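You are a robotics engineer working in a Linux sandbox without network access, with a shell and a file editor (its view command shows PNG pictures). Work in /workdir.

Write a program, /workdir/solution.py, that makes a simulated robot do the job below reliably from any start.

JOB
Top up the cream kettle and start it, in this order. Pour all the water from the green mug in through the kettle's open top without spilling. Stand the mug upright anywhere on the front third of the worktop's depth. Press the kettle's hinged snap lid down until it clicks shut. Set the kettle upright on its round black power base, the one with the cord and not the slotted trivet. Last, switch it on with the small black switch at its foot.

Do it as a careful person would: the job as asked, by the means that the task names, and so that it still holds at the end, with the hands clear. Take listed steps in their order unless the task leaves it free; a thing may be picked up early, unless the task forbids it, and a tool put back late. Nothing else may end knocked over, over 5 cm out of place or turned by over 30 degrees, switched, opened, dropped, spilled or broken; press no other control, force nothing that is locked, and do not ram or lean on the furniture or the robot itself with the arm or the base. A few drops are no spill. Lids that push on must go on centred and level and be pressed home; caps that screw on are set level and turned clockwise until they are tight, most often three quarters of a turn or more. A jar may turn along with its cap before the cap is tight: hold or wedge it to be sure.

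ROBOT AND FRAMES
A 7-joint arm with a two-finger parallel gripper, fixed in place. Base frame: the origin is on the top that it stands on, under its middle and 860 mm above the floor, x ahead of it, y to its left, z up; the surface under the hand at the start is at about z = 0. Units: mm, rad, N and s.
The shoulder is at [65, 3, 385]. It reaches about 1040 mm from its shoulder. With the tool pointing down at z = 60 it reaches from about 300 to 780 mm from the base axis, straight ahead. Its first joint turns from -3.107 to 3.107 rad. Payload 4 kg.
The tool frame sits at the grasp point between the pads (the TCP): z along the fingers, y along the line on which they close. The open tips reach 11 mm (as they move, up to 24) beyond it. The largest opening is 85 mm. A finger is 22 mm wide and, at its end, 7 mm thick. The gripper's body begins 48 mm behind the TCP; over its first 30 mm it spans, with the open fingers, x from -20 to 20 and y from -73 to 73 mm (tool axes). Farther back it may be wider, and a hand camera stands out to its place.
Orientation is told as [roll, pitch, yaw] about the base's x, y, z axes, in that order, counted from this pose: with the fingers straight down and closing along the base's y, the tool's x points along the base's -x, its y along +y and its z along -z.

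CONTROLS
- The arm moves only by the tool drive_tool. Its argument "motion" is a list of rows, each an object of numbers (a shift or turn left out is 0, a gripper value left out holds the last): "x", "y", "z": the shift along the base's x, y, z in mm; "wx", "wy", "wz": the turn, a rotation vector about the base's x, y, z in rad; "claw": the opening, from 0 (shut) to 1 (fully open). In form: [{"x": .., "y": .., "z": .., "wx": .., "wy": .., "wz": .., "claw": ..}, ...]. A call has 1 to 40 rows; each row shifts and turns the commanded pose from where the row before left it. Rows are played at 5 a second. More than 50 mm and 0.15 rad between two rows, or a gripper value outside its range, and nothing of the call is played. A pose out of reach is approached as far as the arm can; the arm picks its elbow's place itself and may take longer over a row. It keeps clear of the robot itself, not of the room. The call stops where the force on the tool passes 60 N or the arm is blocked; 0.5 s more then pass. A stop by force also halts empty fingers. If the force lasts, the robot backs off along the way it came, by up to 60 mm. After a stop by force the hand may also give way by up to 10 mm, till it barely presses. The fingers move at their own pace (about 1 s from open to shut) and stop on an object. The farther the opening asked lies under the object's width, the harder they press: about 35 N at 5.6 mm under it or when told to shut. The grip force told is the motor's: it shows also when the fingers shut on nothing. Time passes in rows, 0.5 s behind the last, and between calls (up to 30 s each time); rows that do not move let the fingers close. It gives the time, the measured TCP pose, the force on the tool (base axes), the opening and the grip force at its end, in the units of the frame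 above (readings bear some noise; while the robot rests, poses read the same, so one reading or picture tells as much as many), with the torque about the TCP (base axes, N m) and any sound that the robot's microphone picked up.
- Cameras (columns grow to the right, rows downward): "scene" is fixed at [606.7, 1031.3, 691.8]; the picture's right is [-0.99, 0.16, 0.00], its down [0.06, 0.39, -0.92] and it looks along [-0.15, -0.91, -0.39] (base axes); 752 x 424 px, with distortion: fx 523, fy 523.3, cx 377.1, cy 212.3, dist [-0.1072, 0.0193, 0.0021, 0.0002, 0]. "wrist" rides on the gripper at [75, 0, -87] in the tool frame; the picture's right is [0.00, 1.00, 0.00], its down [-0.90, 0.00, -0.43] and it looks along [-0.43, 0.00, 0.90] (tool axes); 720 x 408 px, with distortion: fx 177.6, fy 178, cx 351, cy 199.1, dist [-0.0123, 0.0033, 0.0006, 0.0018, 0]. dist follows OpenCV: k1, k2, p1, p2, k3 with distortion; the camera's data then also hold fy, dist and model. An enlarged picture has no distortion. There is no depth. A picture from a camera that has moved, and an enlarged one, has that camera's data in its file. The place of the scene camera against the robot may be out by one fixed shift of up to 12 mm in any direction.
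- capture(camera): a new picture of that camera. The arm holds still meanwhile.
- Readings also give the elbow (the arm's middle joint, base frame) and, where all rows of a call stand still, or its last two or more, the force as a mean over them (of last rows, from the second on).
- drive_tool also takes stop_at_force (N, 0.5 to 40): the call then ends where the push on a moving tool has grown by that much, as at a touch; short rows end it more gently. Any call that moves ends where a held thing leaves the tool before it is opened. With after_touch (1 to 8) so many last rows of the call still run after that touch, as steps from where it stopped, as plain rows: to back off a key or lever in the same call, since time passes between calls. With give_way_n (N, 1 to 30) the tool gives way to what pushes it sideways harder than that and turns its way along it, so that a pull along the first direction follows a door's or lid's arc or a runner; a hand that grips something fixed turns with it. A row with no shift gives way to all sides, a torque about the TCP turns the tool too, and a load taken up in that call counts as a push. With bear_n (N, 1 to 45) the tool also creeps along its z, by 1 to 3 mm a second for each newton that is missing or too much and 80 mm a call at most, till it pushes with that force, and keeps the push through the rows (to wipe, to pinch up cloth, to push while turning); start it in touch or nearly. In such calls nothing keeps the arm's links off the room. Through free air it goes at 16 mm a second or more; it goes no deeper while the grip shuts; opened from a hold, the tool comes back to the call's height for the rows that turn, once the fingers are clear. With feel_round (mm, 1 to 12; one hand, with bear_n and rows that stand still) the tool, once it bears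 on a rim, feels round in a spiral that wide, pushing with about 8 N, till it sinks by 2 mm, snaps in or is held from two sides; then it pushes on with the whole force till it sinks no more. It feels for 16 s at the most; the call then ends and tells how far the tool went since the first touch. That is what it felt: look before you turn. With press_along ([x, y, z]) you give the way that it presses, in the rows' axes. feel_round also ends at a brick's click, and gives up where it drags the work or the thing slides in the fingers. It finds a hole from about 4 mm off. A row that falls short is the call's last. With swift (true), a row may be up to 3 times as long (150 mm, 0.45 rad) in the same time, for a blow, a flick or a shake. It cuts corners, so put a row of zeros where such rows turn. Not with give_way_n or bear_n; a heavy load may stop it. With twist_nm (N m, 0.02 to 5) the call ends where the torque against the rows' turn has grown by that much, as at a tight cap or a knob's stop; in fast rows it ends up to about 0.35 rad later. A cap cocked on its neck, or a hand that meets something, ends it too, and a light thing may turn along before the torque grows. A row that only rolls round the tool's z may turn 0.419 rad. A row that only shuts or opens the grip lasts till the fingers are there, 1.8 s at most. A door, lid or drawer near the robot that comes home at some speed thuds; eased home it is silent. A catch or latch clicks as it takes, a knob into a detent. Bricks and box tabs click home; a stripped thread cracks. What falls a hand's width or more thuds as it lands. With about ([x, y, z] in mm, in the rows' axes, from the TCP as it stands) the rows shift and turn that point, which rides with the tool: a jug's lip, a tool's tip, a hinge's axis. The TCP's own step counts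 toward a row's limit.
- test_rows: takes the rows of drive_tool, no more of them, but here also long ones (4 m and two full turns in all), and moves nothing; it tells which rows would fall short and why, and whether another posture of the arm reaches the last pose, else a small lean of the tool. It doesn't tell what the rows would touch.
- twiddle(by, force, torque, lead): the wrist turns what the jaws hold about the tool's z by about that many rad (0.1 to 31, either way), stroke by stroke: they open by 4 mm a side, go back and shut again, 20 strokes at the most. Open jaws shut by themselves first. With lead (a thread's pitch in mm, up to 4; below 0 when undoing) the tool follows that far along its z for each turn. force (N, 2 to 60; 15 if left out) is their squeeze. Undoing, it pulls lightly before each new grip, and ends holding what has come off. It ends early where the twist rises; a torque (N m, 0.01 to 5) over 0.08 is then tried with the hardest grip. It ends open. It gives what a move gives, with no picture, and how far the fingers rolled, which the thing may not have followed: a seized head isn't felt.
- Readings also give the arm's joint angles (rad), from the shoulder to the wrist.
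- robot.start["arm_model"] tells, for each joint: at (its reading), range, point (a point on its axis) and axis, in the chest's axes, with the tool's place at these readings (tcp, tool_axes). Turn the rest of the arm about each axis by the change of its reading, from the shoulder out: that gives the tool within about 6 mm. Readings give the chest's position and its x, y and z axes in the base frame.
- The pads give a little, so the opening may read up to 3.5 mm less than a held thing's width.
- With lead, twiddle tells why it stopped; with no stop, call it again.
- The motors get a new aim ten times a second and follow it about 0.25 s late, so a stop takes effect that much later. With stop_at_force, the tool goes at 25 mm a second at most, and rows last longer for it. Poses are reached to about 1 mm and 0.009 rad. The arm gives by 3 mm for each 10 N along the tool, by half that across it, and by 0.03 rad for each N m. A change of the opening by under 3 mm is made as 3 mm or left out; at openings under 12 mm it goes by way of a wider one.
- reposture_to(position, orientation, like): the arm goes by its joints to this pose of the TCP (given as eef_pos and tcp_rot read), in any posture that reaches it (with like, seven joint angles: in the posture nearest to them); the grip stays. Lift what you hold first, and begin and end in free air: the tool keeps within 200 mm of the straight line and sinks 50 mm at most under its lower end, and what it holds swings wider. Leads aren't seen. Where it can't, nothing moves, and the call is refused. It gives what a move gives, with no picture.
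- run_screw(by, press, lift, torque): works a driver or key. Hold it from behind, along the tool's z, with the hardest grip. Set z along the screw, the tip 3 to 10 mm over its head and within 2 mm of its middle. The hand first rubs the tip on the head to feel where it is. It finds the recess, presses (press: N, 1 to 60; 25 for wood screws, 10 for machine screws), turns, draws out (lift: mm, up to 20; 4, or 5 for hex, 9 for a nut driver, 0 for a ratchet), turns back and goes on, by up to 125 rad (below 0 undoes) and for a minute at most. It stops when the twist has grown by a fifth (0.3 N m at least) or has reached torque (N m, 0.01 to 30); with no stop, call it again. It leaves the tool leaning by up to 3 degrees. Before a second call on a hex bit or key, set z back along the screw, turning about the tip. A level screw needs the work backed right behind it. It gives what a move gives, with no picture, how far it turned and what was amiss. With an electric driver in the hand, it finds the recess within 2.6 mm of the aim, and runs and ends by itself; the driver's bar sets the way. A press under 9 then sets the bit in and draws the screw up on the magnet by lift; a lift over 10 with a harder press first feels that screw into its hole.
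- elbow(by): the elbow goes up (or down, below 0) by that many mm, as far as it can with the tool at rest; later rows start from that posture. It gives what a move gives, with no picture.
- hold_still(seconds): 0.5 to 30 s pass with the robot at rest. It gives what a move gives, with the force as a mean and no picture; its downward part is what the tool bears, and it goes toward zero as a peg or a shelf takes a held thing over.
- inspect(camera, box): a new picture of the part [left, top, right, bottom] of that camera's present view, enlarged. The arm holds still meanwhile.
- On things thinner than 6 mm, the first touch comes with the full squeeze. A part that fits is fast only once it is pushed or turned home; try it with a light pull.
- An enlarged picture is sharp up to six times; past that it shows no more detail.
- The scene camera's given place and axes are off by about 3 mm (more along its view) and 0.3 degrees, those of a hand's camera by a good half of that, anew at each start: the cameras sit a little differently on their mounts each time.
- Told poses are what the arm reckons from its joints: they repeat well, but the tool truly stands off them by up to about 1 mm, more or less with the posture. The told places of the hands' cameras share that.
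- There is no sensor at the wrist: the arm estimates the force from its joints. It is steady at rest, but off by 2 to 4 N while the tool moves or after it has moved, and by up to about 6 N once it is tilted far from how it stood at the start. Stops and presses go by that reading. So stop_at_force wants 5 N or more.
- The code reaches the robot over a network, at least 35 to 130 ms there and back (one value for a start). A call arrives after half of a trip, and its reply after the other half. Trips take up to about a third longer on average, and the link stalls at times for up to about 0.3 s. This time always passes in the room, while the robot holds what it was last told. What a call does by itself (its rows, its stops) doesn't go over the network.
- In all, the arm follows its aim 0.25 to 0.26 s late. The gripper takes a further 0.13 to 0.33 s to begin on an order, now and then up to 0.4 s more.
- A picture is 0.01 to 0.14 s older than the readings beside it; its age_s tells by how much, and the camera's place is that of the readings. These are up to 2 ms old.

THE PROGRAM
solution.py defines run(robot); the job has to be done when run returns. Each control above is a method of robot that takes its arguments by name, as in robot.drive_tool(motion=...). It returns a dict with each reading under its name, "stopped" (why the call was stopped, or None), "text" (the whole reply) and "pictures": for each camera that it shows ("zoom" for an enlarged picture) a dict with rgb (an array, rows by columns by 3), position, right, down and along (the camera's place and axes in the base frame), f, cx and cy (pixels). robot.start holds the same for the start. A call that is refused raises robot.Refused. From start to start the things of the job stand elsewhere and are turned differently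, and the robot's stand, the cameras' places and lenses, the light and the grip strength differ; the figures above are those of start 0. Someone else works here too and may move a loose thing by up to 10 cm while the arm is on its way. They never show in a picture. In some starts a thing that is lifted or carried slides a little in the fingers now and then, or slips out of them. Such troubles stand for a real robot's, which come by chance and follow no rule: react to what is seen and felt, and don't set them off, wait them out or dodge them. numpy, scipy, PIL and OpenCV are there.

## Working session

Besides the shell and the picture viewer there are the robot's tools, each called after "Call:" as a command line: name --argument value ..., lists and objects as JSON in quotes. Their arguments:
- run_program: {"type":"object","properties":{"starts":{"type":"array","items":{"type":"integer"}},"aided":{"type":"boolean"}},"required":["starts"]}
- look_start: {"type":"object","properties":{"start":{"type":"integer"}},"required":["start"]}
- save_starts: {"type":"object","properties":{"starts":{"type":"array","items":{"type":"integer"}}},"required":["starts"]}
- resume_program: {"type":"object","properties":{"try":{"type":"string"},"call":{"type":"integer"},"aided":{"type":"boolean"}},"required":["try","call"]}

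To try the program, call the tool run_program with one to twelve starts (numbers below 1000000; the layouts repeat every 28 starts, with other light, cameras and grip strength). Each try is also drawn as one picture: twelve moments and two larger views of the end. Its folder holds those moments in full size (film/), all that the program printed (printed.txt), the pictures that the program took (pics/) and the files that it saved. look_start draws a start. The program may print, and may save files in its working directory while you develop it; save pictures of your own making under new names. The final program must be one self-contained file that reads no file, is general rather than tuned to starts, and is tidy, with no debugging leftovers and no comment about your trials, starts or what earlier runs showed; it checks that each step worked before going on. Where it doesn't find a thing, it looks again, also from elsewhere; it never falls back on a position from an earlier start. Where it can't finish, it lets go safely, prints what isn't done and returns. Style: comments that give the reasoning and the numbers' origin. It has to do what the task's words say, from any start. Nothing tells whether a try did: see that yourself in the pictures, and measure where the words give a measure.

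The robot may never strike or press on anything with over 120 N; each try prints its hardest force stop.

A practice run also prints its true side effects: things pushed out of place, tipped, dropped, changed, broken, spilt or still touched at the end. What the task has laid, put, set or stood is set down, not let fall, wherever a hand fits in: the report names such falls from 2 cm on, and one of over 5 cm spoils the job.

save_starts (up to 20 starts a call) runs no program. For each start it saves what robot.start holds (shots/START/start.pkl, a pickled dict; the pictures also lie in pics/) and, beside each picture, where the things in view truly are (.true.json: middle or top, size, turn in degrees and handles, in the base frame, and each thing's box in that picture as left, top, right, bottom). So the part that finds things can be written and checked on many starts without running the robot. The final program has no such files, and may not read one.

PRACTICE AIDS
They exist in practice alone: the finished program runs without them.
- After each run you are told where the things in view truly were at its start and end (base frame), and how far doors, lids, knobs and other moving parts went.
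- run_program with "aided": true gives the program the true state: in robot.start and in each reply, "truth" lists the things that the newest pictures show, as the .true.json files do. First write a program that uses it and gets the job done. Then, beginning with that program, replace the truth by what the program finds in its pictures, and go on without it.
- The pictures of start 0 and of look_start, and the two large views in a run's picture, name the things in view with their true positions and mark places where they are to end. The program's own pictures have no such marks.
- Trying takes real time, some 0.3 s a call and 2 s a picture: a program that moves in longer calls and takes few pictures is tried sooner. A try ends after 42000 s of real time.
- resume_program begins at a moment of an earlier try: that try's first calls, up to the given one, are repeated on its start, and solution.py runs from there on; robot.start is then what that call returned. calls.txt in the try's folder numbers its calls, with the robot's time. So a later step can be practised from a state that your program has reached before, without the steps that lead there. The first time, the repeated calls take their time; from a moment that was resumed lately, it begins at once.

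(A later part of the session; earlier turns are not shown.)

```bash
cd /workdir && cat src/f_models.py src/g_eyes.py
```

```text
# ---------------------------------------------------------------- how the things look
# A mesh is a stack of four-cornered faces, each with the colour that it shows. Unlike the
# shapes above, which are rounded up, the meshes follow the outlines as closely as they can.

GREEN, CREAM, DARK, PALE, VAGUE, NOTHING = range(6)  # what is vague shines and has no sure edge
Mesh = namedtuple("Mesh", "faces colours")


def joined(*meshes):
    return Mesh(*(np.concatenate(part) for part in zip(*meshes)))


def placed(frame, mesh):
    return Mesh(carried(frame, mesh.faces), mesh.colours)


def skin(rings, colour):
    """Faces between rings of points, cut so short that nearer ones can be drawn over farther."""
    rings = np.concatenate([np.linspace(a, b, 1 + int(np.linalg.norm(a - b, axis=1).max() / 18), False)
                            for a, b in zip(rings, rings[1:])] + [rings[-1][None]])
    beside = np.roll(rings, -1, 1)
    faces = np.stack([rings[:-1], beside[:-1], beside[1:], rings[1:]], 2).reshape(-1, 4, 3)
    return Mesh(faces, np.full(len(faces), colour))


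def lathe(profile, colour, count=36, middle=(0, 0, 0)):
    """A round shape from its (radius, height) pairs, told from the outside's bottom up."""
    return skin([ring(radius, z, count, middle) for radius, z in profile], colour)


def tube(line, thick, wide, colour):
    """A bar along a line in the x-z plane, with half its thickness and half its width."""
    frames = aimed(line, np.gradient(line, axis=0), EY)
    return skin(carried(frames, ring(1, 0, 12) * [wide, thick, 0]), colour)


def block(low, high, colour):
    outline = np.array([[0, 0, 0], [1, 0, 0], [1, 1, 0], [0, 1, 0.0]])
    shut = outline * [0, 1, 0] + 0.5 * EX
    return skin(low + np.array([shut, outline, outline + UP, shut + UP]) * np.subtract(high, low), colour)


@cache
def kettle_mesh(lid):
    cover = lathe([(0, 192), (52, 192), (52, 197), (59, 197), (59, 200.5), (40, 204.5), (0, 208)], DARK)
    cover.faces[..., 0] = np.maximum(cover.faces[..., 0], -42)
    knob = lathe([(5.5, 207), (5.5, 217), (12, 219), (12, 224.5), (8, 226.5), (0, 226.5)], DARK, 12, KNOB * EX)
    switch = joined(block([98, -12.7, 18], [126, 12.7, 24], DARK), block([76, -4, 19], [100, 4, 24], DARK))
    return joined(lathe([(0, 0), (79, 0), (77, 15)], DARK),  # foot
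                  lathe([(77.5, 15), (60, 194)], CREAM),  # body
                  lathe([(59.7, 194), (59.7, 195.7), (56.7, 195.7)], PALE),  # steel rim
                  lathe([(56.7, 195.7), (60, 110), (0, 110)], DARK),  # inside
                  lathe([(12, 160), (26, 197), (0, 197)], VAGUE, 12, -53 * EX),  # steel spout
                  block([57.7, -13.4, 197], [63.7, 13.4, 203], DARK),  # hinge
                  tube(KETTLE_HANDLE, 11.2, 11.4, DARK), placed(switch_frame(), switch),
                  placed(lid_frame(lid), joined(cover, knob)))


MUG_MESH = joined(lathe([(0, 0), (36.5, 0), (37.2, 6), (40.5, 94), (37.5, 95.4)], GREEN),
                  lathe([(37.5, 95.4), (35.3, 94), (35.3, 9)], PALE),
                  lathe([(35.3, 9), (0, 9)], DARK), tube(MUG_HANDLE, 5.1, 7.1, GREEN))
BASE_MESH = lathe([(90.5, 0), (90.5, 20), (85.6, 23.5), (80, BASE_SEAT), (0, BASE_SEAT)], DARK)


def mesh_of(name, lid):
    return {"mug": MUG_MESH, "base": BASE_MESH}.get(name) or kettle_mesh(lid)
# ---------------------------------------------------------------- seeing

STEPS = np.arange(-24, 25)  # places across an outline at which the picture's edges are rated
# About a third of what a true edge of each colour rates; a model that wants an edge where
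# there is none loses that much.
CHANCE = np.array([0.25, 0.2, 0.25, 0.12])
Outline = namedtuple("Outline", "points across colours length")
# A match's evidence is the sum of its outlines' ratings, its quality their mean.
Match = namedtuple("Match", "pose shift evidence quality lengths")
NO_MATCH = Match(None, None, -np.inf, 0, None)


def colour_maps(rgb, white):
    """How green, how cream and how dark each pixel is against the worktop's colour. The
    mug has 0.4 more green than it, the kettle 0.08 less blue; wood is redder than either."""
    r, g, b = np.moveaxis(cv2.GaussianBlur((rgb / white).astype(np.float32), (0, 0), 0.6), -1, 0)
    light = (r + 2 * g + b) / 4
    green = (g - np.maximum(r, b)) / (g + 0.15) / 0.25
    cream = (np.minimum(r + 0.02, g) - b - 3 * np.maximum(r - g, 0)) / (g + 0.1) / 0.07
    cream = (np.clip(cv2.GaussianBlur(cream, (0, 0), 1), 0, 1) * np.clip(4 * light - 1.2, 0, 1)
             * np.clip(1.5 - 3 * green, 0, 1))
    return np.dstack([np.clip(green, 0, 1), cream, np.clip(1.2 - light, 0, 1.2)])


def rated(fall, colours):
    """How well edges suit an outline, from the fall of the colour maps across them: by the
    fall in its own colour, and less by any change, since gloss can hide the colour."""
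    own = np.einsum("ijk,ik->ij", fall, np.eye(4, 3, dtype=np.float32)[colours])
    change = np.hypot(fall[..., GREEN], fall[..., DARK])
    return 0.65 * own / np.hypot(own, 0.25) + 0.35 * change / np.hypot(change, 0.15) - CHANCE[colours, None]


class Picture:
    def __init__(self, data, white):
        self.rgb, self.maps = data["rgb"], colour_maps(data["rgb"], white)
        self.eye = self.told = np.array(data["position"])
        self.axes = np.array([data["right"], data["down"], data["along"]]).T
        self.f, self.middle = np.array([data["f"], data["fy"]]), np.array([data["cx"], data["cy"]])
        self.dist, self.size = data["dist"], np.array(self.rgb.shape[1::-1])
        self.robot = self.cover = np.full(self.size[::-1], FAR, np.float32)

    def distorted(self, xy):
        k1, k2, p1, p2, k3 = self.dist
        r2 = (xy ** 2).sum(-1, keepdims=True)
        return xy * (1 + r2 * (k1 + r2 * (k2 + r2 * k3)) + 2 * (xy @ [p2, p1])[..., None]) + r2 * [p2, p1]

    def project(self, points):
        """Pixels; what is behind the camera or far beside the picture lands just outside it."""
        p = (points - self.eye) @ self.axes
        xy = p[..., :2] / np.maximum(p[..., 2:], 1e-3)
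        beside = np.abs(xy * self.f / (0.8 * self.size))
        xy /= np.maximum(np.maximum(beside[..., :1], beside[..., 1:]), 1)
        return self.distorted(xy) * self.f + self.middle

    def rays(self, pixels):
        xy = seen = (pixels - self.middle) / self.f
        for _ in range(5):
            xy = xy + seen - self.distorted(xy)
        return unit(xy @ self.axes.T[:2] + self.axes[:, 2])

    def far(self, points):
        return np.linalg.norm(points - self.eye, axis=-1)

    def scale(self, points):
        """Pixels to the mm at these points."""
        return self.f[0] / max(np.median((points - self.eye) @ self.axes[:, 2]), 50)

    def read(self, image, pixels, far):
        """An image's values at a table of pixels, and whether what is that far away shows there."""
        values, cover = (cv2.remap(layer, pixels.astype(np.float32), None, cv2.INTER_LINEAR)
                         for layer in (image, self.cover))
        return values, cover > far

    def read_at(self, image, points):
        return self.read(image, self.project(points), self.far(points))

    def draw(self, faces, colours, corner=0, zoom=1, size=None):
        """The distance and the colour of the nearest face at each pixel of a part of the picture."""
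        toward = faces.mean(1) - self.eye
        outward = np.cross(faces[:, 2] - faces[:, 0], faces[:, 3] - faces[:, 1])
        shown = ((toward * outward).sum(1) < 0) & ((faces - self.eye) @ self.axes[:, 2] > 5).all(1)
        far, colours = np.linalg.norm(toward[shown], axis=1), colours[shown]
        corners = np.rint((self.project(faces[shown]) - corner) * zoom * 16).astype(np.int32)
        canvas = np.full((*(self.size if size is None else size)[::-1], 2), [FAR, NOTHING], np.float32)
        for i in np.argsort(-far):
            cv2.fillConvexPoly(canvas, corners[i], (far[i], float(colours[i])), shift=4)
        return canvas[..., 0], canvas[..., 1]

    def hide(self, parts):
        """Notes which pixels the robot's balls cover, and from what distance on."""
        discs = carried(aimed(parts[:, :3], self.eye - parts[:, :3], self.axes[:, 1] + 0.01),
                        times(parts[:, 3:], ring(1.05, 0, 10)))
        self.robot = self.cover = cv2.erode(self.draw(discs, np.zeros(len(parts)))[0], np.ones((5, 5)))

    def outline(self, mesh, most=600):
        """Points on the borders of a mesh's colours, the directions from inside to outside in
        the picture, and how many pixels of border each point stands for."""
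        pixels = np.clip(self.project(mesh.faces[::3, 0]), 0, self.size)
        corner, size = pixels.min(0) - 8, np.ptp(pixels, axis=0) + 16
        zoom = max(most / 3 / size.max(), 1)
        far, colour = self.draw(*mesh, corner, zoom, (size * zoom).astype(int))
        far, sure = cv2.erode(far, None), cv2.dilate(np.uint8(colour == VAGUE), None) == 0
        found = []
        for c in (GREEN, CREAM, DARK, PALE):
            mask = np.uint8(colour == c)
            y, x = np.nonzero((mask > cv2.erode(mask, None)) & sure)
            soft = cv2.GaussianBlur(np.float32(mask), (0, 0), 1.2)
            found.append(np.column_stack([x, y, far[y, x], np.full(len(x), c)] + [
                -cv2.Sobel(soft, -1, *d)[y, x] for d in ((1, 0), (0, 1))]))
        found = np.vstack(found)
        found = found[np.hypot(found[:, 4], found[:, 5]) > 0.6]
        every = 1 + len(found) // most
        pixels, far, colours, across = np.split(found[::every], [2, 3, 4], 1)
        return Outline(self.eye + far * self.rays(pixels / zoom + corner), unit(across),
                       colours[:, 0].astype(int), every / zoom)

    def ratings(self, outline, step):
        """The ratings at places across an outline, `step` pixels apart, and the length that shows."""
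        pixels = self.project(outline.points)[:, None] + times(STEPS * step, outline.across[:, None])
        maps, free = self.read(self.maps, pixels, self.far(outline.points)[:, None])
        blur, free = max(1.5, 0.9 / step), ndimage.minimum_filter1d(free, 5)
        shown = free[:, -STEPS[0]]
        ratings = rated(-2.5 * blur * ndimage.gaussian_filter1d(maps, blur, 1, 1), outline.colours)
        return ratings * free * shown[:, None] * outline.length, shown.sum() * outline.length

    def scan(self, mesh, guesses, shifts):
        """The evidence for each of some poses close together, moved by each of the shifts."""
        blur = np.clip(4 * self.scale(place_of(guesses) + 80 * UP), 1.2, 5)
        soft = cv2.GaussianBlur(self.maps, (0, 0), blur)
        falls = np.dstack([cv2.Sobel(soft, -1, *d, scale=-2.5 * blur / 8) for d in ((1, 0), (0, 1))])
        evidence = np.zeros((len(guesses), len(shifts)))
        for i, guess in enumerate(guesses):
            outline = self.outline(placed(guess, mesh), 160)
            if len(outline.points):
                fall, free = self.read_at(falls, outline.points[:, None] + shifts)
                fall = (outline.across[:, None, None].astype(np.float32) @ fall.reshape(*free.shape, 2, 3))[:, :, 0]
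                evidence[i] = (rated(fall, outline.colours) * free).sum(0) * outline.length
        return evidence


def nudged(frame, by):
    return frame @ pose(by[..., :3], turned(by[..., 3:6]))


def fit(pictures, mesh, guess, spread, reaches):
    """Moves a mesh so that its outlines lie on the pictures' edges. `spread` tells how far
    it is likely to be off (three shifts, three turns) and how far the last picture's camera
    is. Each round looks `reach` mm to either side of the outlines, takes their motion as
    linear, and climbs by drawing samples ever closer around the best ones."""
    off, home, spread = np.zeros(9), pictures[-1].eye, np.array(spread)
    units = np.array([1, 1, 1, 0.014, 0.014, 0.014, 1, 1, 1])  # each moves an outline about 1 mm
    for reach in reaches:
        pictures[-1].eye, frame = home + off[6:], nudged(guess, off)
        slopes, ratings, lengths = [np.zeros((1, 9))], [np.zeros((1, len(STEPS)))], np.zeros(len(pictures))
        for i, picture in enumerate(pictures):
            outline = picture.outline(placed(frame, mesh))
            if len(outline.points):
                moved = carried(nudged(guess, off + np.diag(units)) @ inverse(frame), outline.points)
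                moved[6:] -= np.eye(3)[:, None] * (picture is pictures[-1])
                step = max(reach * picture.scale(outline.points) / 16, 0.3)
                motion = picture.project(moved) - picture.project(outline.points)
                rating, lengths[i] = picture.ratings(outline, step)
                slopes.append((motion * outline.across).sum(-1).T / step)
                ratings.append(rating)
        slopes, ratings = np.vstack(slopes), np.vstack(ratings)
        rows = np.arange(len(slopes)) * len(STEPS)
        best, scatter = np.zeros(9), np.diag(np.minimum(spread / units, reach / 2))
        for blur in (4, 3, 2, 1, 0.5, 0.5):
            tries = best + RANDOM.normal(size=(300, 9)) @ scatter
            at = np.clip(np.rint(tries @ slopes.T).astype(int) - STEPS[0], 0, len(STEPS) - 1) + rows
            evidence = ndimage.gaussian_filter1d(ratings, blur).ravel()[at].sum(1)
            evidence -= 2 * (((off + tries * units) / (spread + 1e-9)) ** 2).sum(1)
            top = tries[np.argsort(-evidence)[:30]]
            best = top.mean(0)
            scatter = np.linalg.qr((top - best) / np.sqrt(30) * 1.25, "r")
        off += best * units
    pictures[-1].eye = home
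    return Match(nudged(guess, off), home + off[6:] - pictures[-1].told, evidence.max(),
                 evidence.max() / max(lengths.sum(), 100), lengths)


def best_of(matches):
    return max([NO_MATCH, *matches], key=lambda match: match.evidence)


def robot_balls(hand):
    """The hand, the arm's links and the stand's post and plate, as far as they hide things."""
    fingers = hand_balls(np.clip(hand.width, 0, FULL_OPENING))
    joints = hand.arm.forward(hand.q)[1][[1, 1, 3, 5]] * [[1, 1, 0], [1, 1, 1], [1, 1, 1], [1, 1, 1]]
    return np.vstack([np.column_stack([carried(hand.tool, fingers[:, :3]), fingers[:, 3]]),
                      balls(np.linspace(joints[:-1], joints[1:], 12), 60),
                      balls(np.linspace([-62, 175, 100], [-62, 175, 900], 24), 45),
                      balls(choices(range(-80, 110, 26), range(-105, 205, 28), [80]).T, 28)])


def darkening(picture, frames, ends, across):
    """For each frame and each of many lines side by side, how surely a picture turns darker
    across that line. `across` holds the lines' offsets, in even steps."""
    lines = np.linspace(*ends, 30)[:, None] + across
    light = np.log(picture.rgb.mean(2, np.float32) + 8)
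    light, free = (values.reshape(-1, *lines.shape[:2])
                   for values in picture.read_at(light, carried(frames, lines.reshape(-1, 3))))
    fall = -ndimage.gaussian_filter1d(light, 1.5, 2, 1) / np.linalg.norm(across[1] - across[0])
    return (np.tanh(30 * fall) * ndimage.minimum_filter1d(free, 9, 2)).mean(1)


def square(half, step, z=0):
    side = np.arange(-half, half + 1, step)
    return choices(side, side, [z]).T


FLOOR, TOP_THICKNESS = -860.0, 30.0
# An outline that lies on its thing rates 0.2 to 0.5 on average, one on other things 0.1.
GOOD, FAIR = 0.25, 0.14
TILE = 128  # the worktop is searched in squares so small that a thing looks alike all over each
# The inner faces of the open pads, where they show on average.
PADS = joined(*[block([-11, y - 0.2, -26], [11, y + 0.2, 11], DARK) for y in (-44, 44)])


class Eyes:
    """Finds things in a pair of pictures. Neither camera is quite where it is told to be:
    the wrist's is placed by the fingers that it sees, the scene's by things that both see."""

    def __init__(self, robot, hand):
        self.robot, self.hand = robot, hand
        self.whites, self.pictures, self.overviews = [128, 128], [], []
        self.mounts, self.shift = [], np.zeros(3)

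    def look(self):
        wrist, scene = self.pictures = [Picture(self.robot.capture(camera=camera)["pictures"][camera], white)
                                        for camera, white in zip(("wrist", "scene"), self.whites)]
        tool = self.hand.tool
        if self.hand.width > FULL_OPENING - 1:
            pads = fit([wrist], PADS, tool, [3, 3, 3, 0, 0, 0, 0, 0, 0], (6, 3, 1.5))
            if pads.quality > GOOD:
                self.mounts.append(-place_of(inverse(tool) @ pads.pose))
        wrist.eye = wrist.told + tool[:3, :3] @ np.median(self.mounts or [np.zeros(3)], 0)
        scene.eye = scene.told + self.shift
        for picture in self.pictures:
            picture.hide(robot_balls(self.hand))

    def room(self, room):
        """The room's frame by the dark floor beside the worktop's front edge and at the side
        wall's foot, and by the gap at the worktop's end, in all overviews from the wrist."""
        self.overviews.append(self.pictures[0])
        # Without a guess: the arm faces roughly along the worktop, with the wall just in reach.
        rounds = [(75, 330, 8), (3, 45, 1.5)] if room is None else [(3, 45, 1.5)]
        room = pose([800, 100, 0]) if room is None else room
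        for turn, reach, step in rounds:
            frames = upright((0, 0, 0), np.linspace(-turn, turn, 61) * DEG) @ room
            offsets, front, side = np.arange(-reach, reach, step), 0, 0
            for picture in self.overviews:
                z = -TOP_THICKNESS * (carried(inverse(room), picture.eye[None])[0, 1] > 0)
                front += darkening(picture, frames, [[-650, 0, z], [-100, 0, z]], times(offsets, EY))
                side += (darkening(picture, frames, [[0, -700, 0], [0, -10, 0]], times(offsets, EX)) / 2
                         - darkening(picture, frames, [[0, 150, FLOOR], [0, 1100, FLOOR]], times(offsets, EX)))
            i = np.argmax(front.max(1) + side.max(1))
            room = frames[i] @ pose([offsets[side[i].argmax()], offsets[front[i].argmax()], 0])
        self.score = np.array([front[i].max(), side[i].max()]) / len(self.overviews)
        if min(front[i].max(), side[i].max()) < 0.25:  # a line in full view gives 0.6 to 1
            return None
        # The brighter half of the front third is bare worktop, which stands for white.
        spots = carried(room, choices(range(-640, -30, 20), range(-230, -20, 20), [0]).T)
        for i, picture in enumerate(self.pictures):
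            colours, free = picture.read_at(picture.rgb, spots[None])
            if free.sum() > 30:
                light = colours[free].sum(1)
                self.whites[i] = np.median(colours[free][light >= np.median(light)], 0)
        return room

    def mind_others(self, name, world):
        """Lets the mug and the kettle hide what is behind them."""
        others = [placed(getattr(world, other), mesh_of(other, world.lid)) for other in ("mug", "kettle")
                  if other != name and getattr(world, other) is not None]
        for picture in self.pictures:
            picture.cover = picture.robot
            if others:
                picture.cover = np.minimum(picture.robot, cv2.erode(picture.draw(*joined(*others))[0], None))

    def scanned(self, mesh, place, yaws, shifts):
        """The best evidence among these turns at these shifts from a place, and that pose."""
        evidence = sum(picture.scan(mesh, upright(place, yaws), shifts) for picture in self.pictures)
        turn, shift = np.unravel_index(evidence.argmax(), evidence.shape)
        return evidence.max(), upright(place + shifts[shift], yaws[turn])

    def search(self, name, world, tiles):
        """The best match in the squares round these places, by a coarse scan, then a fine one."""
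        mesh, turns = mesh_of(name, world.lid), np.arange(0, 1 if name == "base" else 360) * DEG
        coarse = [self.scanned(mesh, tile, turns[::45], square(TILE / 2, 8)) for tile in tiles]
        coarse.sort(key=lambda pair: -pair[0])
        fine = [self.scanned(mesh, place_of(guess), turns[::10], square(18, 6))[1] for _, guess in coarse[:3]]
        matches = [self.refined(name, world, guess) for guess in fine]
        return best_of(match for match in matches if name != "base" or self.plain_black(match.pose))

    def plain_black(self, disc):
        """The base has a seventh of the worktop's brightness all over; the trivet is grey,
        and striped by its slots. The wrist's picture is the sharper one."""
        for picture in self.pictures:
            maps, free = picture.read_at(picture.maps, carried(disc, square(44, 4, BASE_SEAT))[None])
            if free.mean() > 0.3:
                return np.percentile(maps[free][:, DARK], 10) > 0.9
        return False

    def refined(self, name, world, guess, reaches=(16, 8, 4)):
        on_base = (name == "kettle" and world.base is not None
                   and np.hypot(*place_of(inverse(world.base) @ guess)[:2]) < BASE_RADIUS)
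        return fit(self.pictures, mesh_of(name, world.lid), at_height(guess, BASE_SEAT * on_base),
                   [10, 10, 0, 0, 0, 0.1 * (name != "base"), 5, 5, 5], reaches)

    def find(self, name, world):
        """Measures a standing thing; if it is not where it was, searches outward from there.
        Gives its pose or None, and the lid's angle."""
        self.mind_others(name, world)
        known = getattr(world, name)
        lids = (world.lid, LID_OPEN + LID_AJAR - world.lid) if name == "kettle" and world.lid else (world.lid,)

        def with_lids(guess):
            return [(self.refined(name, world.but(lid=lid), guess), lid) for lid in lids if guess is not None]

        tiles = carried(world.room, choices(np.arange(-80, -800, -TILE), np.arange(-70, -700, -TILE), [0]).T)
        likely = (place_of(known) if known is not None
                  else carried(world.room, np.array([[-300, -600 if name == "base" else 100, 0]]))[0])
        tiles = tiles[np.argsort(np.linalg.norm(tiles - likely, axis=1))]
        found = [(NO_MATCH, world.lid)] + with_lids(known)
        for some in np.split(tiles, [8, 18]):
            if best_of(match for match, _ in found).quality < GOOD:
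                found += with_lids(self.search(name, world, some).pose)
        match, lid = max(found, key=lambda pair: pair[0].evidence)
        self.match = match
        if match.quality < FAIR:
            return None, world.lid
        if match.quality > GOOD and match.lengths.min() > 200:
            self.shift = match.shift
        return match.pose, lid

    def watch(self, name, world):
        """The new pose of a thing that is clearly no longer where it stood, else the old one."""
        self.mind_others(name, world)
        known = getattr(world, name)
        still = self.match = fit(self.pictures, mesh_of(name, world.lid), known, [2, 2, 0, 0, 0, 0.02, 3, 3, 3], (4,))
        if still.quality > GOOD or still.lengths.sum() < 100:
            return known
        other = best_of([self.search(name, world, place_of(known) + square(TILE / 2, TILE)),
                         self.refined(name, world, known)])
        self.other = other
        return other.pose if other.quality > FAIR and other.evidence > 1.4 * max(still.evidence, 0) + 60 else known

    def in_hand(self, name, world):
        """The pose of the held thing, which may have slid and turned about the pads."""
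        self.mind_others(name, world)
        tool = self.hand.tool
        hold = inverse(tool) @ getattr(world, name)
        mesh, spread = placed(hold, mesh_of(name, world.lid)), [6, 3, 4, 0.1, 0.1, 0.1, 3, 3, 3]
        best = fit(self.pictures, mesh, tool, spread, (12, 6, 3))
        for _ in range(3):
            if best.quality < GOOD:
                guesses = nudged(tool, RANDOM.normal(size=(12, 6)) * [14, 3, 8, 0.08, 0.2, 0.08])
                rough = best_of([best] + [fit(self.pictures, mesh, guess, spread, (20, 8)) for guess in guesses])
                best = fit(self.pictures, mesh, rough.pose, spread, (6, 3))
        self.match = best
        return best.pose @ hold if best.quality > FAIR else None

    def tall(self, world, pictures):
        """A function that tells how far points are, sideways, from tall things near the base.
        A spot is low if a picture shows the board's wood, or the grey of worktop or trivet,
        through it at the height at which the food is widest."""
        half, cell = 330, 3
        middle, count = place_of(world.base), 2 * half // cell + 1
        spots = square(half, cell, CLUTTER / 2).reshape(count, count, 3)
        low = np.hypot(spots[..., 0], spots[..., 1]) < BASE_RADIUS + 13
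        for picture in pictures:
            colours, free = picture.read_at(cv2.blur(picture.rgb / self.whites[0], (3, 3)), middle + spots)
            r, g, b = np.moveaxis(colours, -1, 0)
            wood = (b < 0.74 * r) & (b < 0.9 * g) & (r > 1.1 * g)
            grey = (g > 0.22) & (np.ptp(colours, axis=-1) < 0.03 + 0.05 * g)
            bare = ndimage.binary_closing(free & (wood | grey))
            low |= ndimage.binary_opening(bare, iterations=7)  # without the glints on the food
        # Peeling 15 mm off the rest removes the cord and shadows; 12 mm more are put back on.
        core = cell * ndimage.distance_transform_edt(~low) > 15
        side = cell * (ndimage.distance_transform_edt(~core) - ndimage.distance_transform_edt(core)) - 15 - 12

        def distance(p):
            off = (p - middle)[..., :2]
            inside = ndimage.map_coordinates(side, np.moveaxis(off + half, -1, 0) / cell, order=1)
            return np.minimum(inside, half - np.linalg.norm(off, axis=-1))

        return distance
```

```bash
cd /workdir && cat dev/x5.py dev/v20.py dev/mk.sh dev/clean.sh dev/log.py dev/k1.py dev/k3.py
```

```text
def run(robot):
    S=Spy(robot); h=Hand(S); W=true_world(13); W.kettle=upright([784,14,0],-36*DEG); W.mug=upright([398,-21,0],-159*DEG); W.lid=0
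    def rep(t,pic=False):
        if pic: S.capture(camera='wrist')
        k=S.T.get('kettle base'); print(t,k and [k['top'],k['yaw']], place_of(h.tool).round(),h.stopped and h.stopped[:40],h.width)
    c=place_of(W.base); view=h.tool; qv=h.q; root=61*DEG; r0,end=45,-75
    A=np.linspace(61,end,9)*DEG; R=np.interp(range(9),[0,4,8],[r0,75,80]); Z=np.interp(range(9),[0,4,8],[26+.56*(88-r0),45,41])
    lean,toward,flip,yaw=choices(np.arange(18,61,6)*DEG,np.arange(-120,30,10)*DEG,[-1,1],np.array([0,-20,-40,-55,-70])*DEG)
    hands=backed(aimed((0,0,0),slanted(toward,np.pi/2-lean),times(flip,slanted(root,30*DEG))),12)
    spots=c+times(R,heading(A))+times(Z,UP)
    def legs(i):
        path=upright(spots[None],yaw[i][:,None]*np.linspace(0,1,9))@hands[i][:,None]
        return [Leg(chain(backed(path[:,0],90),path[:,0],steps=2),26,3,('top',)),Leg(path,5,3,('top',)),Leg(chain(path[:,-1],backed(path[:,-1],90),steps=2),18,2,('top',))]
    p=best_way(h.arm,W,(lean**2,legs),near=h.q); print(p.cost,*[round(v[p.index]/DEG) for v in (lean,toward,flip,yaw)])
    h.travel(W,p.posture,p.paths[0][0]); h.open_to(26); rep('over',True)
    path=p.paths[1]
    h.glide(p.paths[0],25,stop_at_force=8); rep('down'); h.open_to(0); rep('shut')
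    for q in (path[1:3],path[3:5],path[5:7],path[7:]):
        h.glide(q,25,stop_at_force=8); rep('lead')
    h.open_to(18); h.glide(p.paths[2],60); rep('up',True)
    h.travel(W,qv,view); h.open_to(85); rep('view',True)
exec(open('/workdir/dev/r0.py').read())
import re
from mont import mont
PLUG=np.array([-296,-722,127.])
def ridge(P,room,base):
    roots=np.arange(0,360,1.5)*DEG; plug=carried(room,PLUG[None])[0]
    rim=place_of(base)+88*heading(roots)+26*UP
    line=rim[:,None]+times(np.linspace(.05,.6,24),(plug-rim)[:,None])
    side=unit(np.cross(plug-rim,line.mean(1)-P.eye))[:,None]*2.2/P.scale(line[:,12])
    light=np.log(P.rgb.mean(2,np.float32)+8)
    v=[P.read_at(light,line+k*side) for k in(-1,0,1)]
    up=np.minimum(v[1][0]-v[0][0],v[1][0]-v[2][0]); dn=np.minimum(v[0][0]-v[1][0],v[2][0]-v[1][0])
    free=v[1][1]
    far=np.abs(wrapped(roots-np.arctan2(*(plug-place_of(base))[1::-1])))>100*DEG
    a=np.median(up*free,1)*far; b=np.median(dn*free,1)*far
    # stub
    ringp=place_of(base)+times(np.array([96,99,102.]),heading(roots)[:,None])+14*UP
    l,f=P.read_at(light,ringp); l=l.mean(1); st=np.minimum(np.roll(l,6),np.roll(l,-6))-l; st*=far
    return '%4.0f %.2f | %4.0f %.2f | stub %4.0f %.2f'%(roots[a.argmax()]/DEG,a.max(),roots[b.argmax()]/DEG,b.max(),roots[st.argmax()]/DEG,st.max())
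ims=[]
for d in sorted(glob.glob('/workdir/runs/038_*')+glob.glob('/workdir/runs/02[14]_*')):
    run,s=map(int,re.findall(r'(\d+)_start(\d+)',d)[0]); o=[]; arm=Arm(start(s%28))
    for n in range(1,nlooks(run,s)+1):
        L=LK(run,s,n)
        if 'find_base' in L['by'] and len(o)<2:
            c=[c for c in L['calls'] if c[1]=='base'][0]; P=Picture(L['pics']['wrist'],128); P.eye=P.told+L['tool'][:3,:3]@np.median(L['state']['mounts'],0); P.hide(robot_balls(FakeHand(arm,L)))
            o.append(ridge(P,c[5]['room'],c[4]))
            if s%28==13 and len(o)==2:
                px=P.project(place_of(c[4])[None])[0]; im=cv2.getRectSubPix(P.rgb,(130,130),tuple(map(float,px))); ims.append(cv2.resize((255*(im/255.)**.55).astype(np.uint8)[...,::-1].copy(),(420,420),interpolation=cv2.INTER_CUBIC))
    print(s,s%28,' || '.join(o))
mont(ims,'/workdir/view/a.png',3,420)
#!/bin/bash
cd /workdir; for f in src/?_*.py dev/x_common.py dev/$1; do cat $f; echo; echo; done > solution.py
#!/bin/bash
cd /workdir; python3 - <<'PY'
import glob,re
s="\n\n\n".join(open(f).read().strip("\n") for f in sorted(glob.glob("src/?_*.py")))+"\n"
s=re.sub(r"\n *self\.(score|match|other) = [^\n=]*\n","\n",s)
s=s.replace("still = self.match = ","still = ")
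open("solution.py","w").write(s)
PY
exec(open('/workdir/dev/tru.py').read())
def packed(p):
    p=dict(p); p['rgb']=cv2.imencode('.png',np.ascontiguousarray(p['rgb']))[1]; return p
class Tap:
    def __init__(s,r): s.r=r; s.got={}
    def capture(s,camera): s.got[camera]=s.r.capture(camera=camera); return s.got[camera]
_Eyes=Eyes
class Eyes(_Eyes):
    def __init__(s,robot,hand): s.spy=robot; super().__init__(Tap(robot),hand); s.n=0; s.W=true_world(START); s.T={}
    def say(s,*a): print('   ',*a,file=s.spy.f,flush=True)
    def look(s):
        super().look(); g=s.robot.got; s.T=merged(g['wrist'],g['scene']); s.n+=1; h=s.hand
        s.rec=dict(pics={c:packed(g[c]['pictures'][c]) for c in g},tool=h.tool,q=h.q,width=h.width,T=s.T,calls=[],call=s.spy.n,by=[f.name for f in __import__('traceback').extract_stack()[-5:-1]],state=dict(whites=list(s.whites),mounts=list(s.mounts),shift=s.shift))
        s.log(); s.say('LOOK',s.n,'call',s.spy.n,'>'.join(s.rec['by'][-3:]))
    def log(s,*c):
        if c: s.rec['calls'].append(c)
        pickle.dump(s.rec,open(f'look{s.n:02d}.pkl','wb'))
    def told(s,kind,name,w,p,t0,*x):
        g=getattr(w,name); t=truth_pose(s.T,name,g if kind=='in_hand' else None); m=s.match
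        s.log(kind if kind!='watch' else 'find',name,g,w.lid,p,{k:v for k,v in w.__dict__.items() if k!='tall'},t)
        f=lambda a,b:'-' if a is None or b is None else '%s %s'%(gap_between(a,b)[0].round().astype(int),(gap_between(a,b)[1]/DEG).round().astype(int))
        if kind!='watch' or p is not g or m.quality<.1 and m.lengths.sum()>100 or t is not None and np.linalg.norm(place_of(t)-place_of(p))>8:
            s.say(kind,name,'at',None if p is None else place_of(p).round().astype(int),'chg',f(g,p),'ERR',f(t,p),'q %.2f'%m.quality,None if m.lengths is None else m.lengths.round().astype(int),'%.1fs'%(time.process_time()-t0),*x)
    def room(s,g):
        r=super().room(g); s.log('room',g,r); s.say('room',None if r is None else np.r_[place_of(inverse(s.W.room)@r)[:2],wrapped(yaw_of(r)-yaw_of(s.W.room))/DEG].round(1)); return r
    def find(s,name,w):
        t=time.process_time(); p,lid=super().find(name,w); s.told('find',name,w,p,t,'lid %.0f'%(lid/DEG)); return p,lid
    def watch(s,name,w):
        t=time.process_time(); p=super().watch(name,w); s.told('watch',name,w,p,t); return p
    def in_hand(s,name,w):
        t=time.process_time(); p=super().in_hand(name,w); s.told('in_hand',name,w,p,t,'tilt',None if p is None else round(tilt_of(p)/DEG)); return p
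_plan=best_way
def best_way(arm,world,ways,*a,**k):
    t=time.process_time(); p=_plan(arm,world,ways,*a,**k); print('    plan',sys._getframe(1).f_code.co_name,sys._getframe(2).f_code.co_name,p and '%.2f'%p.cost,'%.1fs'%(time.process_time()-t),file=SPY.f); return p
_Trouble=Trouble
class Trouble(_Trouble):
    def __init__(s,m): super().__init__(m); print('    TROUBLE',m,file=SPY.f,flush=True)
_run=run
def run(robot):
    global SPY
    SPY=Spy(robot); t=time.time()
    try: _run(SPY)
    finally: print('calls',SPY.n,'real %.0f cpu %.0f'%(time.time()-t,time.process_time())); SPY.f.close()
exec(open('/workdir/dev/tru.py').read())
def packed(p):
    p=dict(p); p['rgb']=cv2.imencode('.png',np.ascontiguousarray(p['rgb']))[1]; return p
class Tap:
    def __init__(s,r): s.r=r; s.got={}
    def capture(s,camera): s.got[camera]=s.r.capture(camera=camera); return s.got[camera]
_Eyes=Eyes
class Eyes(_Eyes):
    def __init__(s,robot,hand): s.spy=robot; super().__init__(Tap(robot),hand); s.n=0; s.W=true_world(START); s.T={}
    def say(s,*a): print('   ',*a,file=s.spy.f,flush=True)
    def look(s):
        super().look(); g=s.robot.got; s.T=merged(g['wrist'],g['scene']); s.n+=1; h=s.hand
        s.rec=dict(pics={c:packed(g[c]['pictures'][c]) for c in g},tool=h.tool,q=h.q,width=h.width,T=s.T,calls=[],call=s.spy.n,by=[f.name for f in __import__('traceback').extract_stack()[-5:-1]],state=dict(whites=list(s.whites),mounts=list(s.mounts),shift=s.shift))
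        s.log(); s.say('LOOK',s.n,'call',s.spy.n,'>'.join(s.rec['by'][-3:]))
    def log(s,*c):
        if c: s.rec['calls'].append(c)
        pickle.dump(s.rec,open(f'look{s.n:02d}.pkl','wb'))
    def told(s,kind,name,w,p,t0,*x):
        g=getattr(w,name); t=truth_pose(s.T,name,g if kind=='in_hand' else None); m=s.match
        s.log(kind if kind!='watch' else 'find',name,g,w.lid,p,{k:v for k,v in w.__dict__.items() if k!='tall'},t)
        f=lambda a,b:'-' if a is None or b is None else '%s %s'%(gap_between(a,b)[0].round().astype(int),(gap_between(a,b)[1]/DEG).round().astype(int))
        if kind!='watch' or p is not g or m.quality<.1 and m.lengths.sum()>100 or t is not None and np.linalg.norm(place_of(t)-place_of(p))>8:
            s.say(kind,name,'at',None if p is None else place_of(p).round().astype(int),'chg',f(g,p),'ERR',f(t,p),'q %.2f'%m.quality,None if m.lengths is None else m.lengths.round().astype(int),'%.1fs'%(time.process_time()-t0),*x)
    def room(s,g):
        r=super().room(g); s.log('room',g,r); s.say('room',None if r is None else np.r_[place_of(inverse(s.W.room)@r)[:2],wrapped(yaw_of(r)-yaw_of(s.W.room))/DEG].round(1)); return r
    def find(s,name,w):
        t=time.process_time(); p,lid=super().find(name,w); s.told('find',name,w,p,t,'lid %.0f'%(lid/DEG)); return p,lid
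    def watch(s,name,w):
        t=time.process_time(); p=super().watch(name,w); s.told('watch',name,w,p,t); return p
    def in_hand(s,name,w):
        t=time.process_time(); p=super().in_hand(name,w); s.told('in_hand',name,w,p,t,'tilt',None if p is None else round(tilt_of(p)/DEG)); return p
_plan=best_way
def best_way(arm,world,ways,*a,**k):
    t=time.process_time(); p=_plan(arm,world,ways,*a,**k); print('    plan',sys._getframe(1).f_code.co_name,sys._getframe(2).f_code.co_name,p and '%.2f'%p.cost,'%.1fs'%(time.process_time()-t),file=SPY.f); return p
_Trouble=Trouble
class Trouble(_Trouble):
    def __init__(s,m): super().__init__(m); print('    TROUBLE',m,file=SPY.f,flush=True)
_run=run
def run(robot):
    global SPY
    SPY=Spy(robot); t=time.time()
    try: _run(SPY)
    finally: print('calls',SPY.n,'real %.0f cpu %.0f'%(time.time()-t,time.process_time())); SPY.f.close()
STR={546:28,550:38,555:19,513:20,522:19,530:22,551:40,552:22,519:22,515:39,517:38,535:35}
def _pour(s): s.strength=STR.get(START,28)
Job.pour=_pour; Job.stand_mug=Job.shut_lid=lambda s:None
_wi=World.__init__
def _winit(s): _wi(s); s.lid=0
World.__init__=_winit
_room=Eyes.room
def _r(s,g):
    r=_room(s,g); return s.W.room if r is None else r
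Eyes.room=_r
exec(open('/workdir/dev/tru.py').read())
def packed(p):
    p=dict(p); p['rgb']=cv2.imencode('.png',np.ascontiguousarray(p['rgb']))[1]; return p
class Tap:
    def __init__(s,r): s.r=r; s.got={}
    def capture(s,camera): s.got[camera]=s.r.capture(camera=camera); return s.got[camera]
_Eyes=Eyes
class Eyes(_Eyes):
    def __init__(s,robot,hand): s.spy=robot; super().__init__(Tap(robot),hand); s.n=0; s.W=true_world(START); s.T={}
    def say(s,*a): print('   ',*a,file=s.spy.f,flush=True)
    def look(s):
        super().look(); g=s.robot.got; s.T=merged(g['wrist'],g['scene']); s.n+=1; h=s.hand
        s.rec=dict(pics={c:packed(g[c]['pictures'][c]) for c in g},tool=h.tool,q=h.q,width=h.width,T=s.T,calls=[],call=s.spy.n,by=[f.name for f in __import__('traceback').extract_stack()[-5:-1]],state=dict(whites=list(s.whites),mounts=list(s.mounts),shift=s.shift))
        s.log(); s.say('LOOK',s.n,'call',s.spy.n,'>'.join(s.rec['by'][-3:]))
    def log(s,*c):
        if c: s.rec['calls'].append(c)
        pickle.dump(s.rec,open(f'look{s.n:02d}.pkl','wb'))
    def told(s,kind,name,w,p,t0,*x):
        g=getattr(w,name); t=truth_pose(s.T,name,g if kind=='in_hand' else None); m=s.match
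        s.log(kind if kind!='watch' else 'find',name,g,w.lid,p,{k:v for k,v in w.__dict__.items() if k!='tall'},t)
        f=lambda a,b:'-' if a is None or b is None else '%s %s'%(gap_between(a,b)[0].round().astype(int),(gap_between(a,b)[1]/DEG).round().astype(int))
        if kind!='watch' or p is not g or m.quality<.1 and m.lengths.sum()>100 or t is not None and np.linalg.norm(place_of(t)-place_of(p))>8:
            s.say(kind,name,'at',None if p is None else place_of(p).round().astype(int),'chg',f(g,p),'ERR',f(t,p),'q %.2f'%m.quality,None if m.lengths is None else m.lengths.round().astype(int),'%.1fs'%(time.process_time()-t0),*x)
    def room(s,g):
        r=super().room(g); s.log('room',g,r); s.say('room',None if r is None else np.r_[place_of(inverse(s.W.room)@r)[:2],wrapped(yaw_of(r)-yaw_of(s.W.room))/DEG].round(1)); return r
    def find(s,name,w):
        t=time.process_time(); p,lid=super().find(name,w); s.told('find',name,w,p,t,'lid %.0f'%(lid/DEG)); return p,lid
    def watch(s,name,w):
        t=time.process_time(); p=super().watch(name,w); s.told('watch',name,w,p,t); return p
    def in_hand(s,name,w):
        t=time.process_time(); p=super().in_hand(name,w); s.told('in_hand',name,w,p,t,'tilt',None if p is None else round(tilt_of(p)/DEG)); return p
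_plan=best_way
def best_way(arm,world,ways,*a,**k):
    t=time.process_time(); p=_plan(arm,world,ways,*a,**k); print('    plan',sys._getframe(1).f_code.co_name,sys._getframe(2).f_code.co_name,p and '%.2f'%p.cost,'%.1fs'%(time.process_time()-t),file=SPY.f); return p
_Trouble=Trouble
class Trouble(_Trouble):
    def __init__(s,m): super().__init__(m); print('    TROUBLE',m,file=SPY.f,flush=True)
_run=run
def run(robot):
    global SPY
    SPY=Spy(robot); t=time.time()
    try: _run(SPY)
    finally: print('calls',SPY.n,'real %.0f cpu %.0f'%(time.time()-t,time.process_time())); SPY.f.close()
def _run(robot):
    j=Job(robot); j.survey('mug','kettle'); j.find_base()
```

```bash
cd /workdir && ls runs | tail -30; cat runs/036_*/printed.txt; cat dev/t22.py dev/r0.py dev/tru.py dev/x_common.py
```

```text
024_start538
024_start546
024_start550
024_start552
024_start554
024_start555
024_start556
024_start557
024_start558
024_start559
024_start579
025_start546
026_start546
027_start546
028_start546
029_start546
030_start546
031_start546
032_start546
033_start517
034_start517
035_start517
036_start517
037_start517
038_start125
038_start153
038_start181
038_start41
038_start69
038_start97
1.1834947666892617 48 -30 -57 -40
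over [[699.0, -537.0, 17.0], 10.0] [ 655. -460.  118.] None 25.6
down [[699.0, -537.0, 17.0], 10.0] [ 714. -493.   58.] None 25.6
shut [[699.0, -537.0, 17.0], 10.0] [ 714. -494.   58.] None 5.2
lead [[707.0, -539.0, 17.0], -3.0] [ 742. -509.   59.] None 5.2
lead [[716.0, -540.0, 17.0], -27.0] [ 765. -540.   53.] None 5.2
lead [[717.0, -539.0, 17.0], -52.0] [ 761. -573.   48.] None 5.2
lead [[699.0, -540.0, 17.0], -86.0] [ 715. -608.   49.] None 5.2
up [[692.0, -524.0, 17.0], -87.0] [ 693. -543.  108.] None 17.9
view [[692.0, -524.0, 17.0], -87.0] [ 669. -385.  407.] None 85.2
exec(open('/workdir/dev/load.py').read())
W=true_world(13); W.lid=0; arm=Arm(start(13)); c=place_of(W.base); root=61*DEG
for r0,end in ((60,-55),(45,-60),(45,-75),(30,-60),(30,-75),(15,-75)):
  A=np.linspace(61,end,9)*DEG; R=np.interp(range(9),[0,4,8],[r0,75,80]); Z=np.interp(range(9),[0,4,8],[26+.56*(88-r0),45,41])
  lean,toward,flip,yaw=choices(np.arange(18,61,6)*DEG,np.arange(-120,30,10)*DEG,[-1,1],np.array([0,-20,-40,-55,-70])*DEG)
  hands=backed(aimed((0,0,0),slanted(toward,np.pi/2-lean),times(flip,slanted(root,30*DEG))),16)
  spots=c+times(R,heading(A))+times(Z,UP)
  def legs(i):
    path=upright(spots[None],yaw[i][:,None]*np.linspace(0,1,9))@hands[i][:,None]
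    return [Leg(chain(backed(path[:,0],90),path[:,0],steps=2),26,4,('top',)),Leg(path,5,4,('top',)),Leg(chain(path[:,-1],backed(path[:,-1],90),steps=2),18,2,('top',))]
  i=np.arange(len(lean)); L=legs(i)
  reach=np.all([arm.in_reach(l.path).all(1) for l in L],0); print(r0,end,'reach',reach.sum(),len(i),end=' ')
  for l in L: print([int((least_gap(lambda p:W.distance(p,l.touch),l.path[reach,k],hand_balls(l.opening))>l.margin).sum()) for k in range(l.path.shape[1])],end=' ')
  r=spare_room(arm,W,L); print((r>0).sum(),r.max().round())
  p=best_way(arm,W,(lean**2+0*yaw,legs)); print(p and (p.cost,[round(v[p.index]/DEG) for v in (lean,toward,flip*DEG,yaw)]))
exec(open('/workdir/dev/vis1.py').read())
def LK(run,s,n): return load_look(f'/workdir/runs/{run:03d}_start{s}/look{n:02d}.pkl')
def world_of(L,s,k=0):
    c=[c for c in L['calls'] if c[0] in('find','in_hand')][k]; w=true_world(s); w.__dict__.update(c[5]); w.tall=w.tall if w.base is not None else None; return w,c
def nlooks(run,s): return len(glob.glob(f'/workdir/runs/{run:03d}_start{s}/look*.pkl'))
# ---- truth poses (dev only)
from scipy.optimize import least_squares
def truth_pose(T,name,guess=None):
    t=T.get(name if name!='base' else 'kettle base')
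    if t is None: return None
    if name=='base':
        if 'top' not in t: return None
        return upright(np.array(t['top'])*[1,1,0],0)
    off,zc,hd={'mug':(19,47.5,[72.8,0,56]),'kettle':(31.33,98,[125.3,0,113])}[name]
    y=t['yaw']*DEG; g=upright(np.array(t['centre'])-off*heading(y)-zc*UP,y)
    if t['tilt']==0 and name=='mug': return g
    if guess is not None and t['tilt']>20: g=guess
    A=[[off,0,zc],hd]; B=[t['centre'],t['handles'][0]]
    if name=='kettle':
        for k,a in (('kettle lid',[61.5,0,199]),('kettle switch',[36,-62.4,22])):
            if k in T: A.append(a); B.append(T[k]['pivot'])
    A=np.array(A,float); B=np.array(B,float)
    P=lambda x: pose(x[:3])@about(place_of(g),x[3:]/100)@g
    def res(x):
        p=P(x); r=[(carried(p,A)-B).ravel(),[(tilt_of(p)/DEG-t['tilt'])*(.3 if t['tilt'] else 1)],[wrapped(yaw_of(p)-y)/DEG*(.7 if t['tilt']<60 else 0)]]
        r.append(gap_between(guess if guess is not None else g,p)[1]/DEG*.03)
        return np.concatenate(r)
    return P(least_squares(res,np.full(6,.01)).x)
def merged(*replies):
    T={}
    for r in replies:
        for t in r.get('truth',[]):
            if t['name']=='mug' and t['centre'][2]==628: continue
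            if t['name']=='kettle base' and 'top' not in t: T['base body']=t; continue
            T[t['name']]=t
    return T

# ======== dev only
import os,re,sys,pickle,time,json
sys.path.insert(0,'/workdir/dev'); import truth as TR
np.set_printoptions(precision=2,suppress=True,linewidth=170)
START=int(re.search(r'start(\d+)',os.getcwd()).group(1))
def true_pose(t,off):
    y=t['yaw']*DEG; p=np.array(t['centre'])-off*heading(y); p[2]=0; return upright(p,y)
def true_world(s):
    T=TR.things(s); c,U,V=TR.roomT(s); w=World()
    w.room=upright(c+8*U+9*V,np.arctan2(U[1],U[0])); w.mug=true_pose(T['mug'],19); w.kettle=true_pose(T['kettle'],31.33)
    b=np.array(T['kettle base']['top']); b[2]=0; w.base=upright(b,0)
    def tall(p):
        P=carried(inverse(w.room),p)*[1,1,0]
        d=np.minimum(to_line(P,np.array([[-330,-462,0],[-258,-453,0.]]))-47,to_line(P,np.array([[-330,-348,0],[-278,-358,0.]]))-47)
        d=np.minimum(d,np.minimum(to_line(P,np.array([[-410,-482,0],[-330,-462,0.]])),to_line(P,np.array([[-430,-320,0],[-330,-348,0.]])))-30)
        d=np.minimum(d,to_line(P,np.array([[-500,-450,0],[-505,-335,0.]]))-40)
        return np.minimum(d,300-np.abs(p-place_of(w.base))[...,:2].max(-1))
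    w.tall=tall
    return w
def hp(t):
    z=t[:3,2]; return round(np.arctan2(z[1],z[0])/DEG),round(-np.arcsin(z[2])/DEG)
class Spy:
    """robot wrapper that keeps the truth and logs"""
    def __init__(s,r,verbose=True):
        s.r=r; s.start=dict(r.start); s.Refused=r.Refused; s.T={}; s.n=0; s.v=verbose; s.last={}; s.f=open('spy.txt','w')
        if 'arm_model' not in s.start:
            st=pickle.load(open(f'/workdir/shots/{START%28}/start.pkl','rb')); s.start['arm_model']=st['arm_model']
        s.upd(r.start)
    def upd(s,r):
        ch=[]
        for t in r.get('truth',[]):
            if t['name']=='mug' and t['centre'][2]==628: continue
            if t['name'] not in ('mug','kettle','kettle lid','kettle switch','kettle base') or t['name']=='kettle base' and 'top' not in t: continue
            v=[t.get(k) for k in ('centre','top','yaw','tilt','now') if k in t]
            if t['name'] in('kettle lid','kettle switch'): v=round(t['now'])
            if s.last.get(t['name'],v)!=v: ch.append((t['name'].replace('kettle ',''),v))
            s.last[t['name']]=v; s.T[t['name']]=t
        return ch
    def __getattr__(s,name):
        f=getattr(s.r,name)
        def g(**k):
            r=f(**k); s.n+=1; ch=s.upd(r)
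            if s.v and ('eef_pos' in r and (name!='reposture_to' or r['stopped']) or ch):
                print(' ',s.n,sys._getframe(3).f_code.co_name[:9],name[:5],*([r['time_s'],np.round(r['eef_pos']).astype(int),'F',np.round(r['wrist_force']).astype(int),'w',r['grip_width'],round(r['finger_force']),(r['stopped'] or '')[:60],r.get('heard','')] if 'eef_pos' in r else []),str(ch).replace('.0,',',').replace('.0]',']').replace("'",'') if ch else '',flush=True,file=s.f)
            return r
        return g
```

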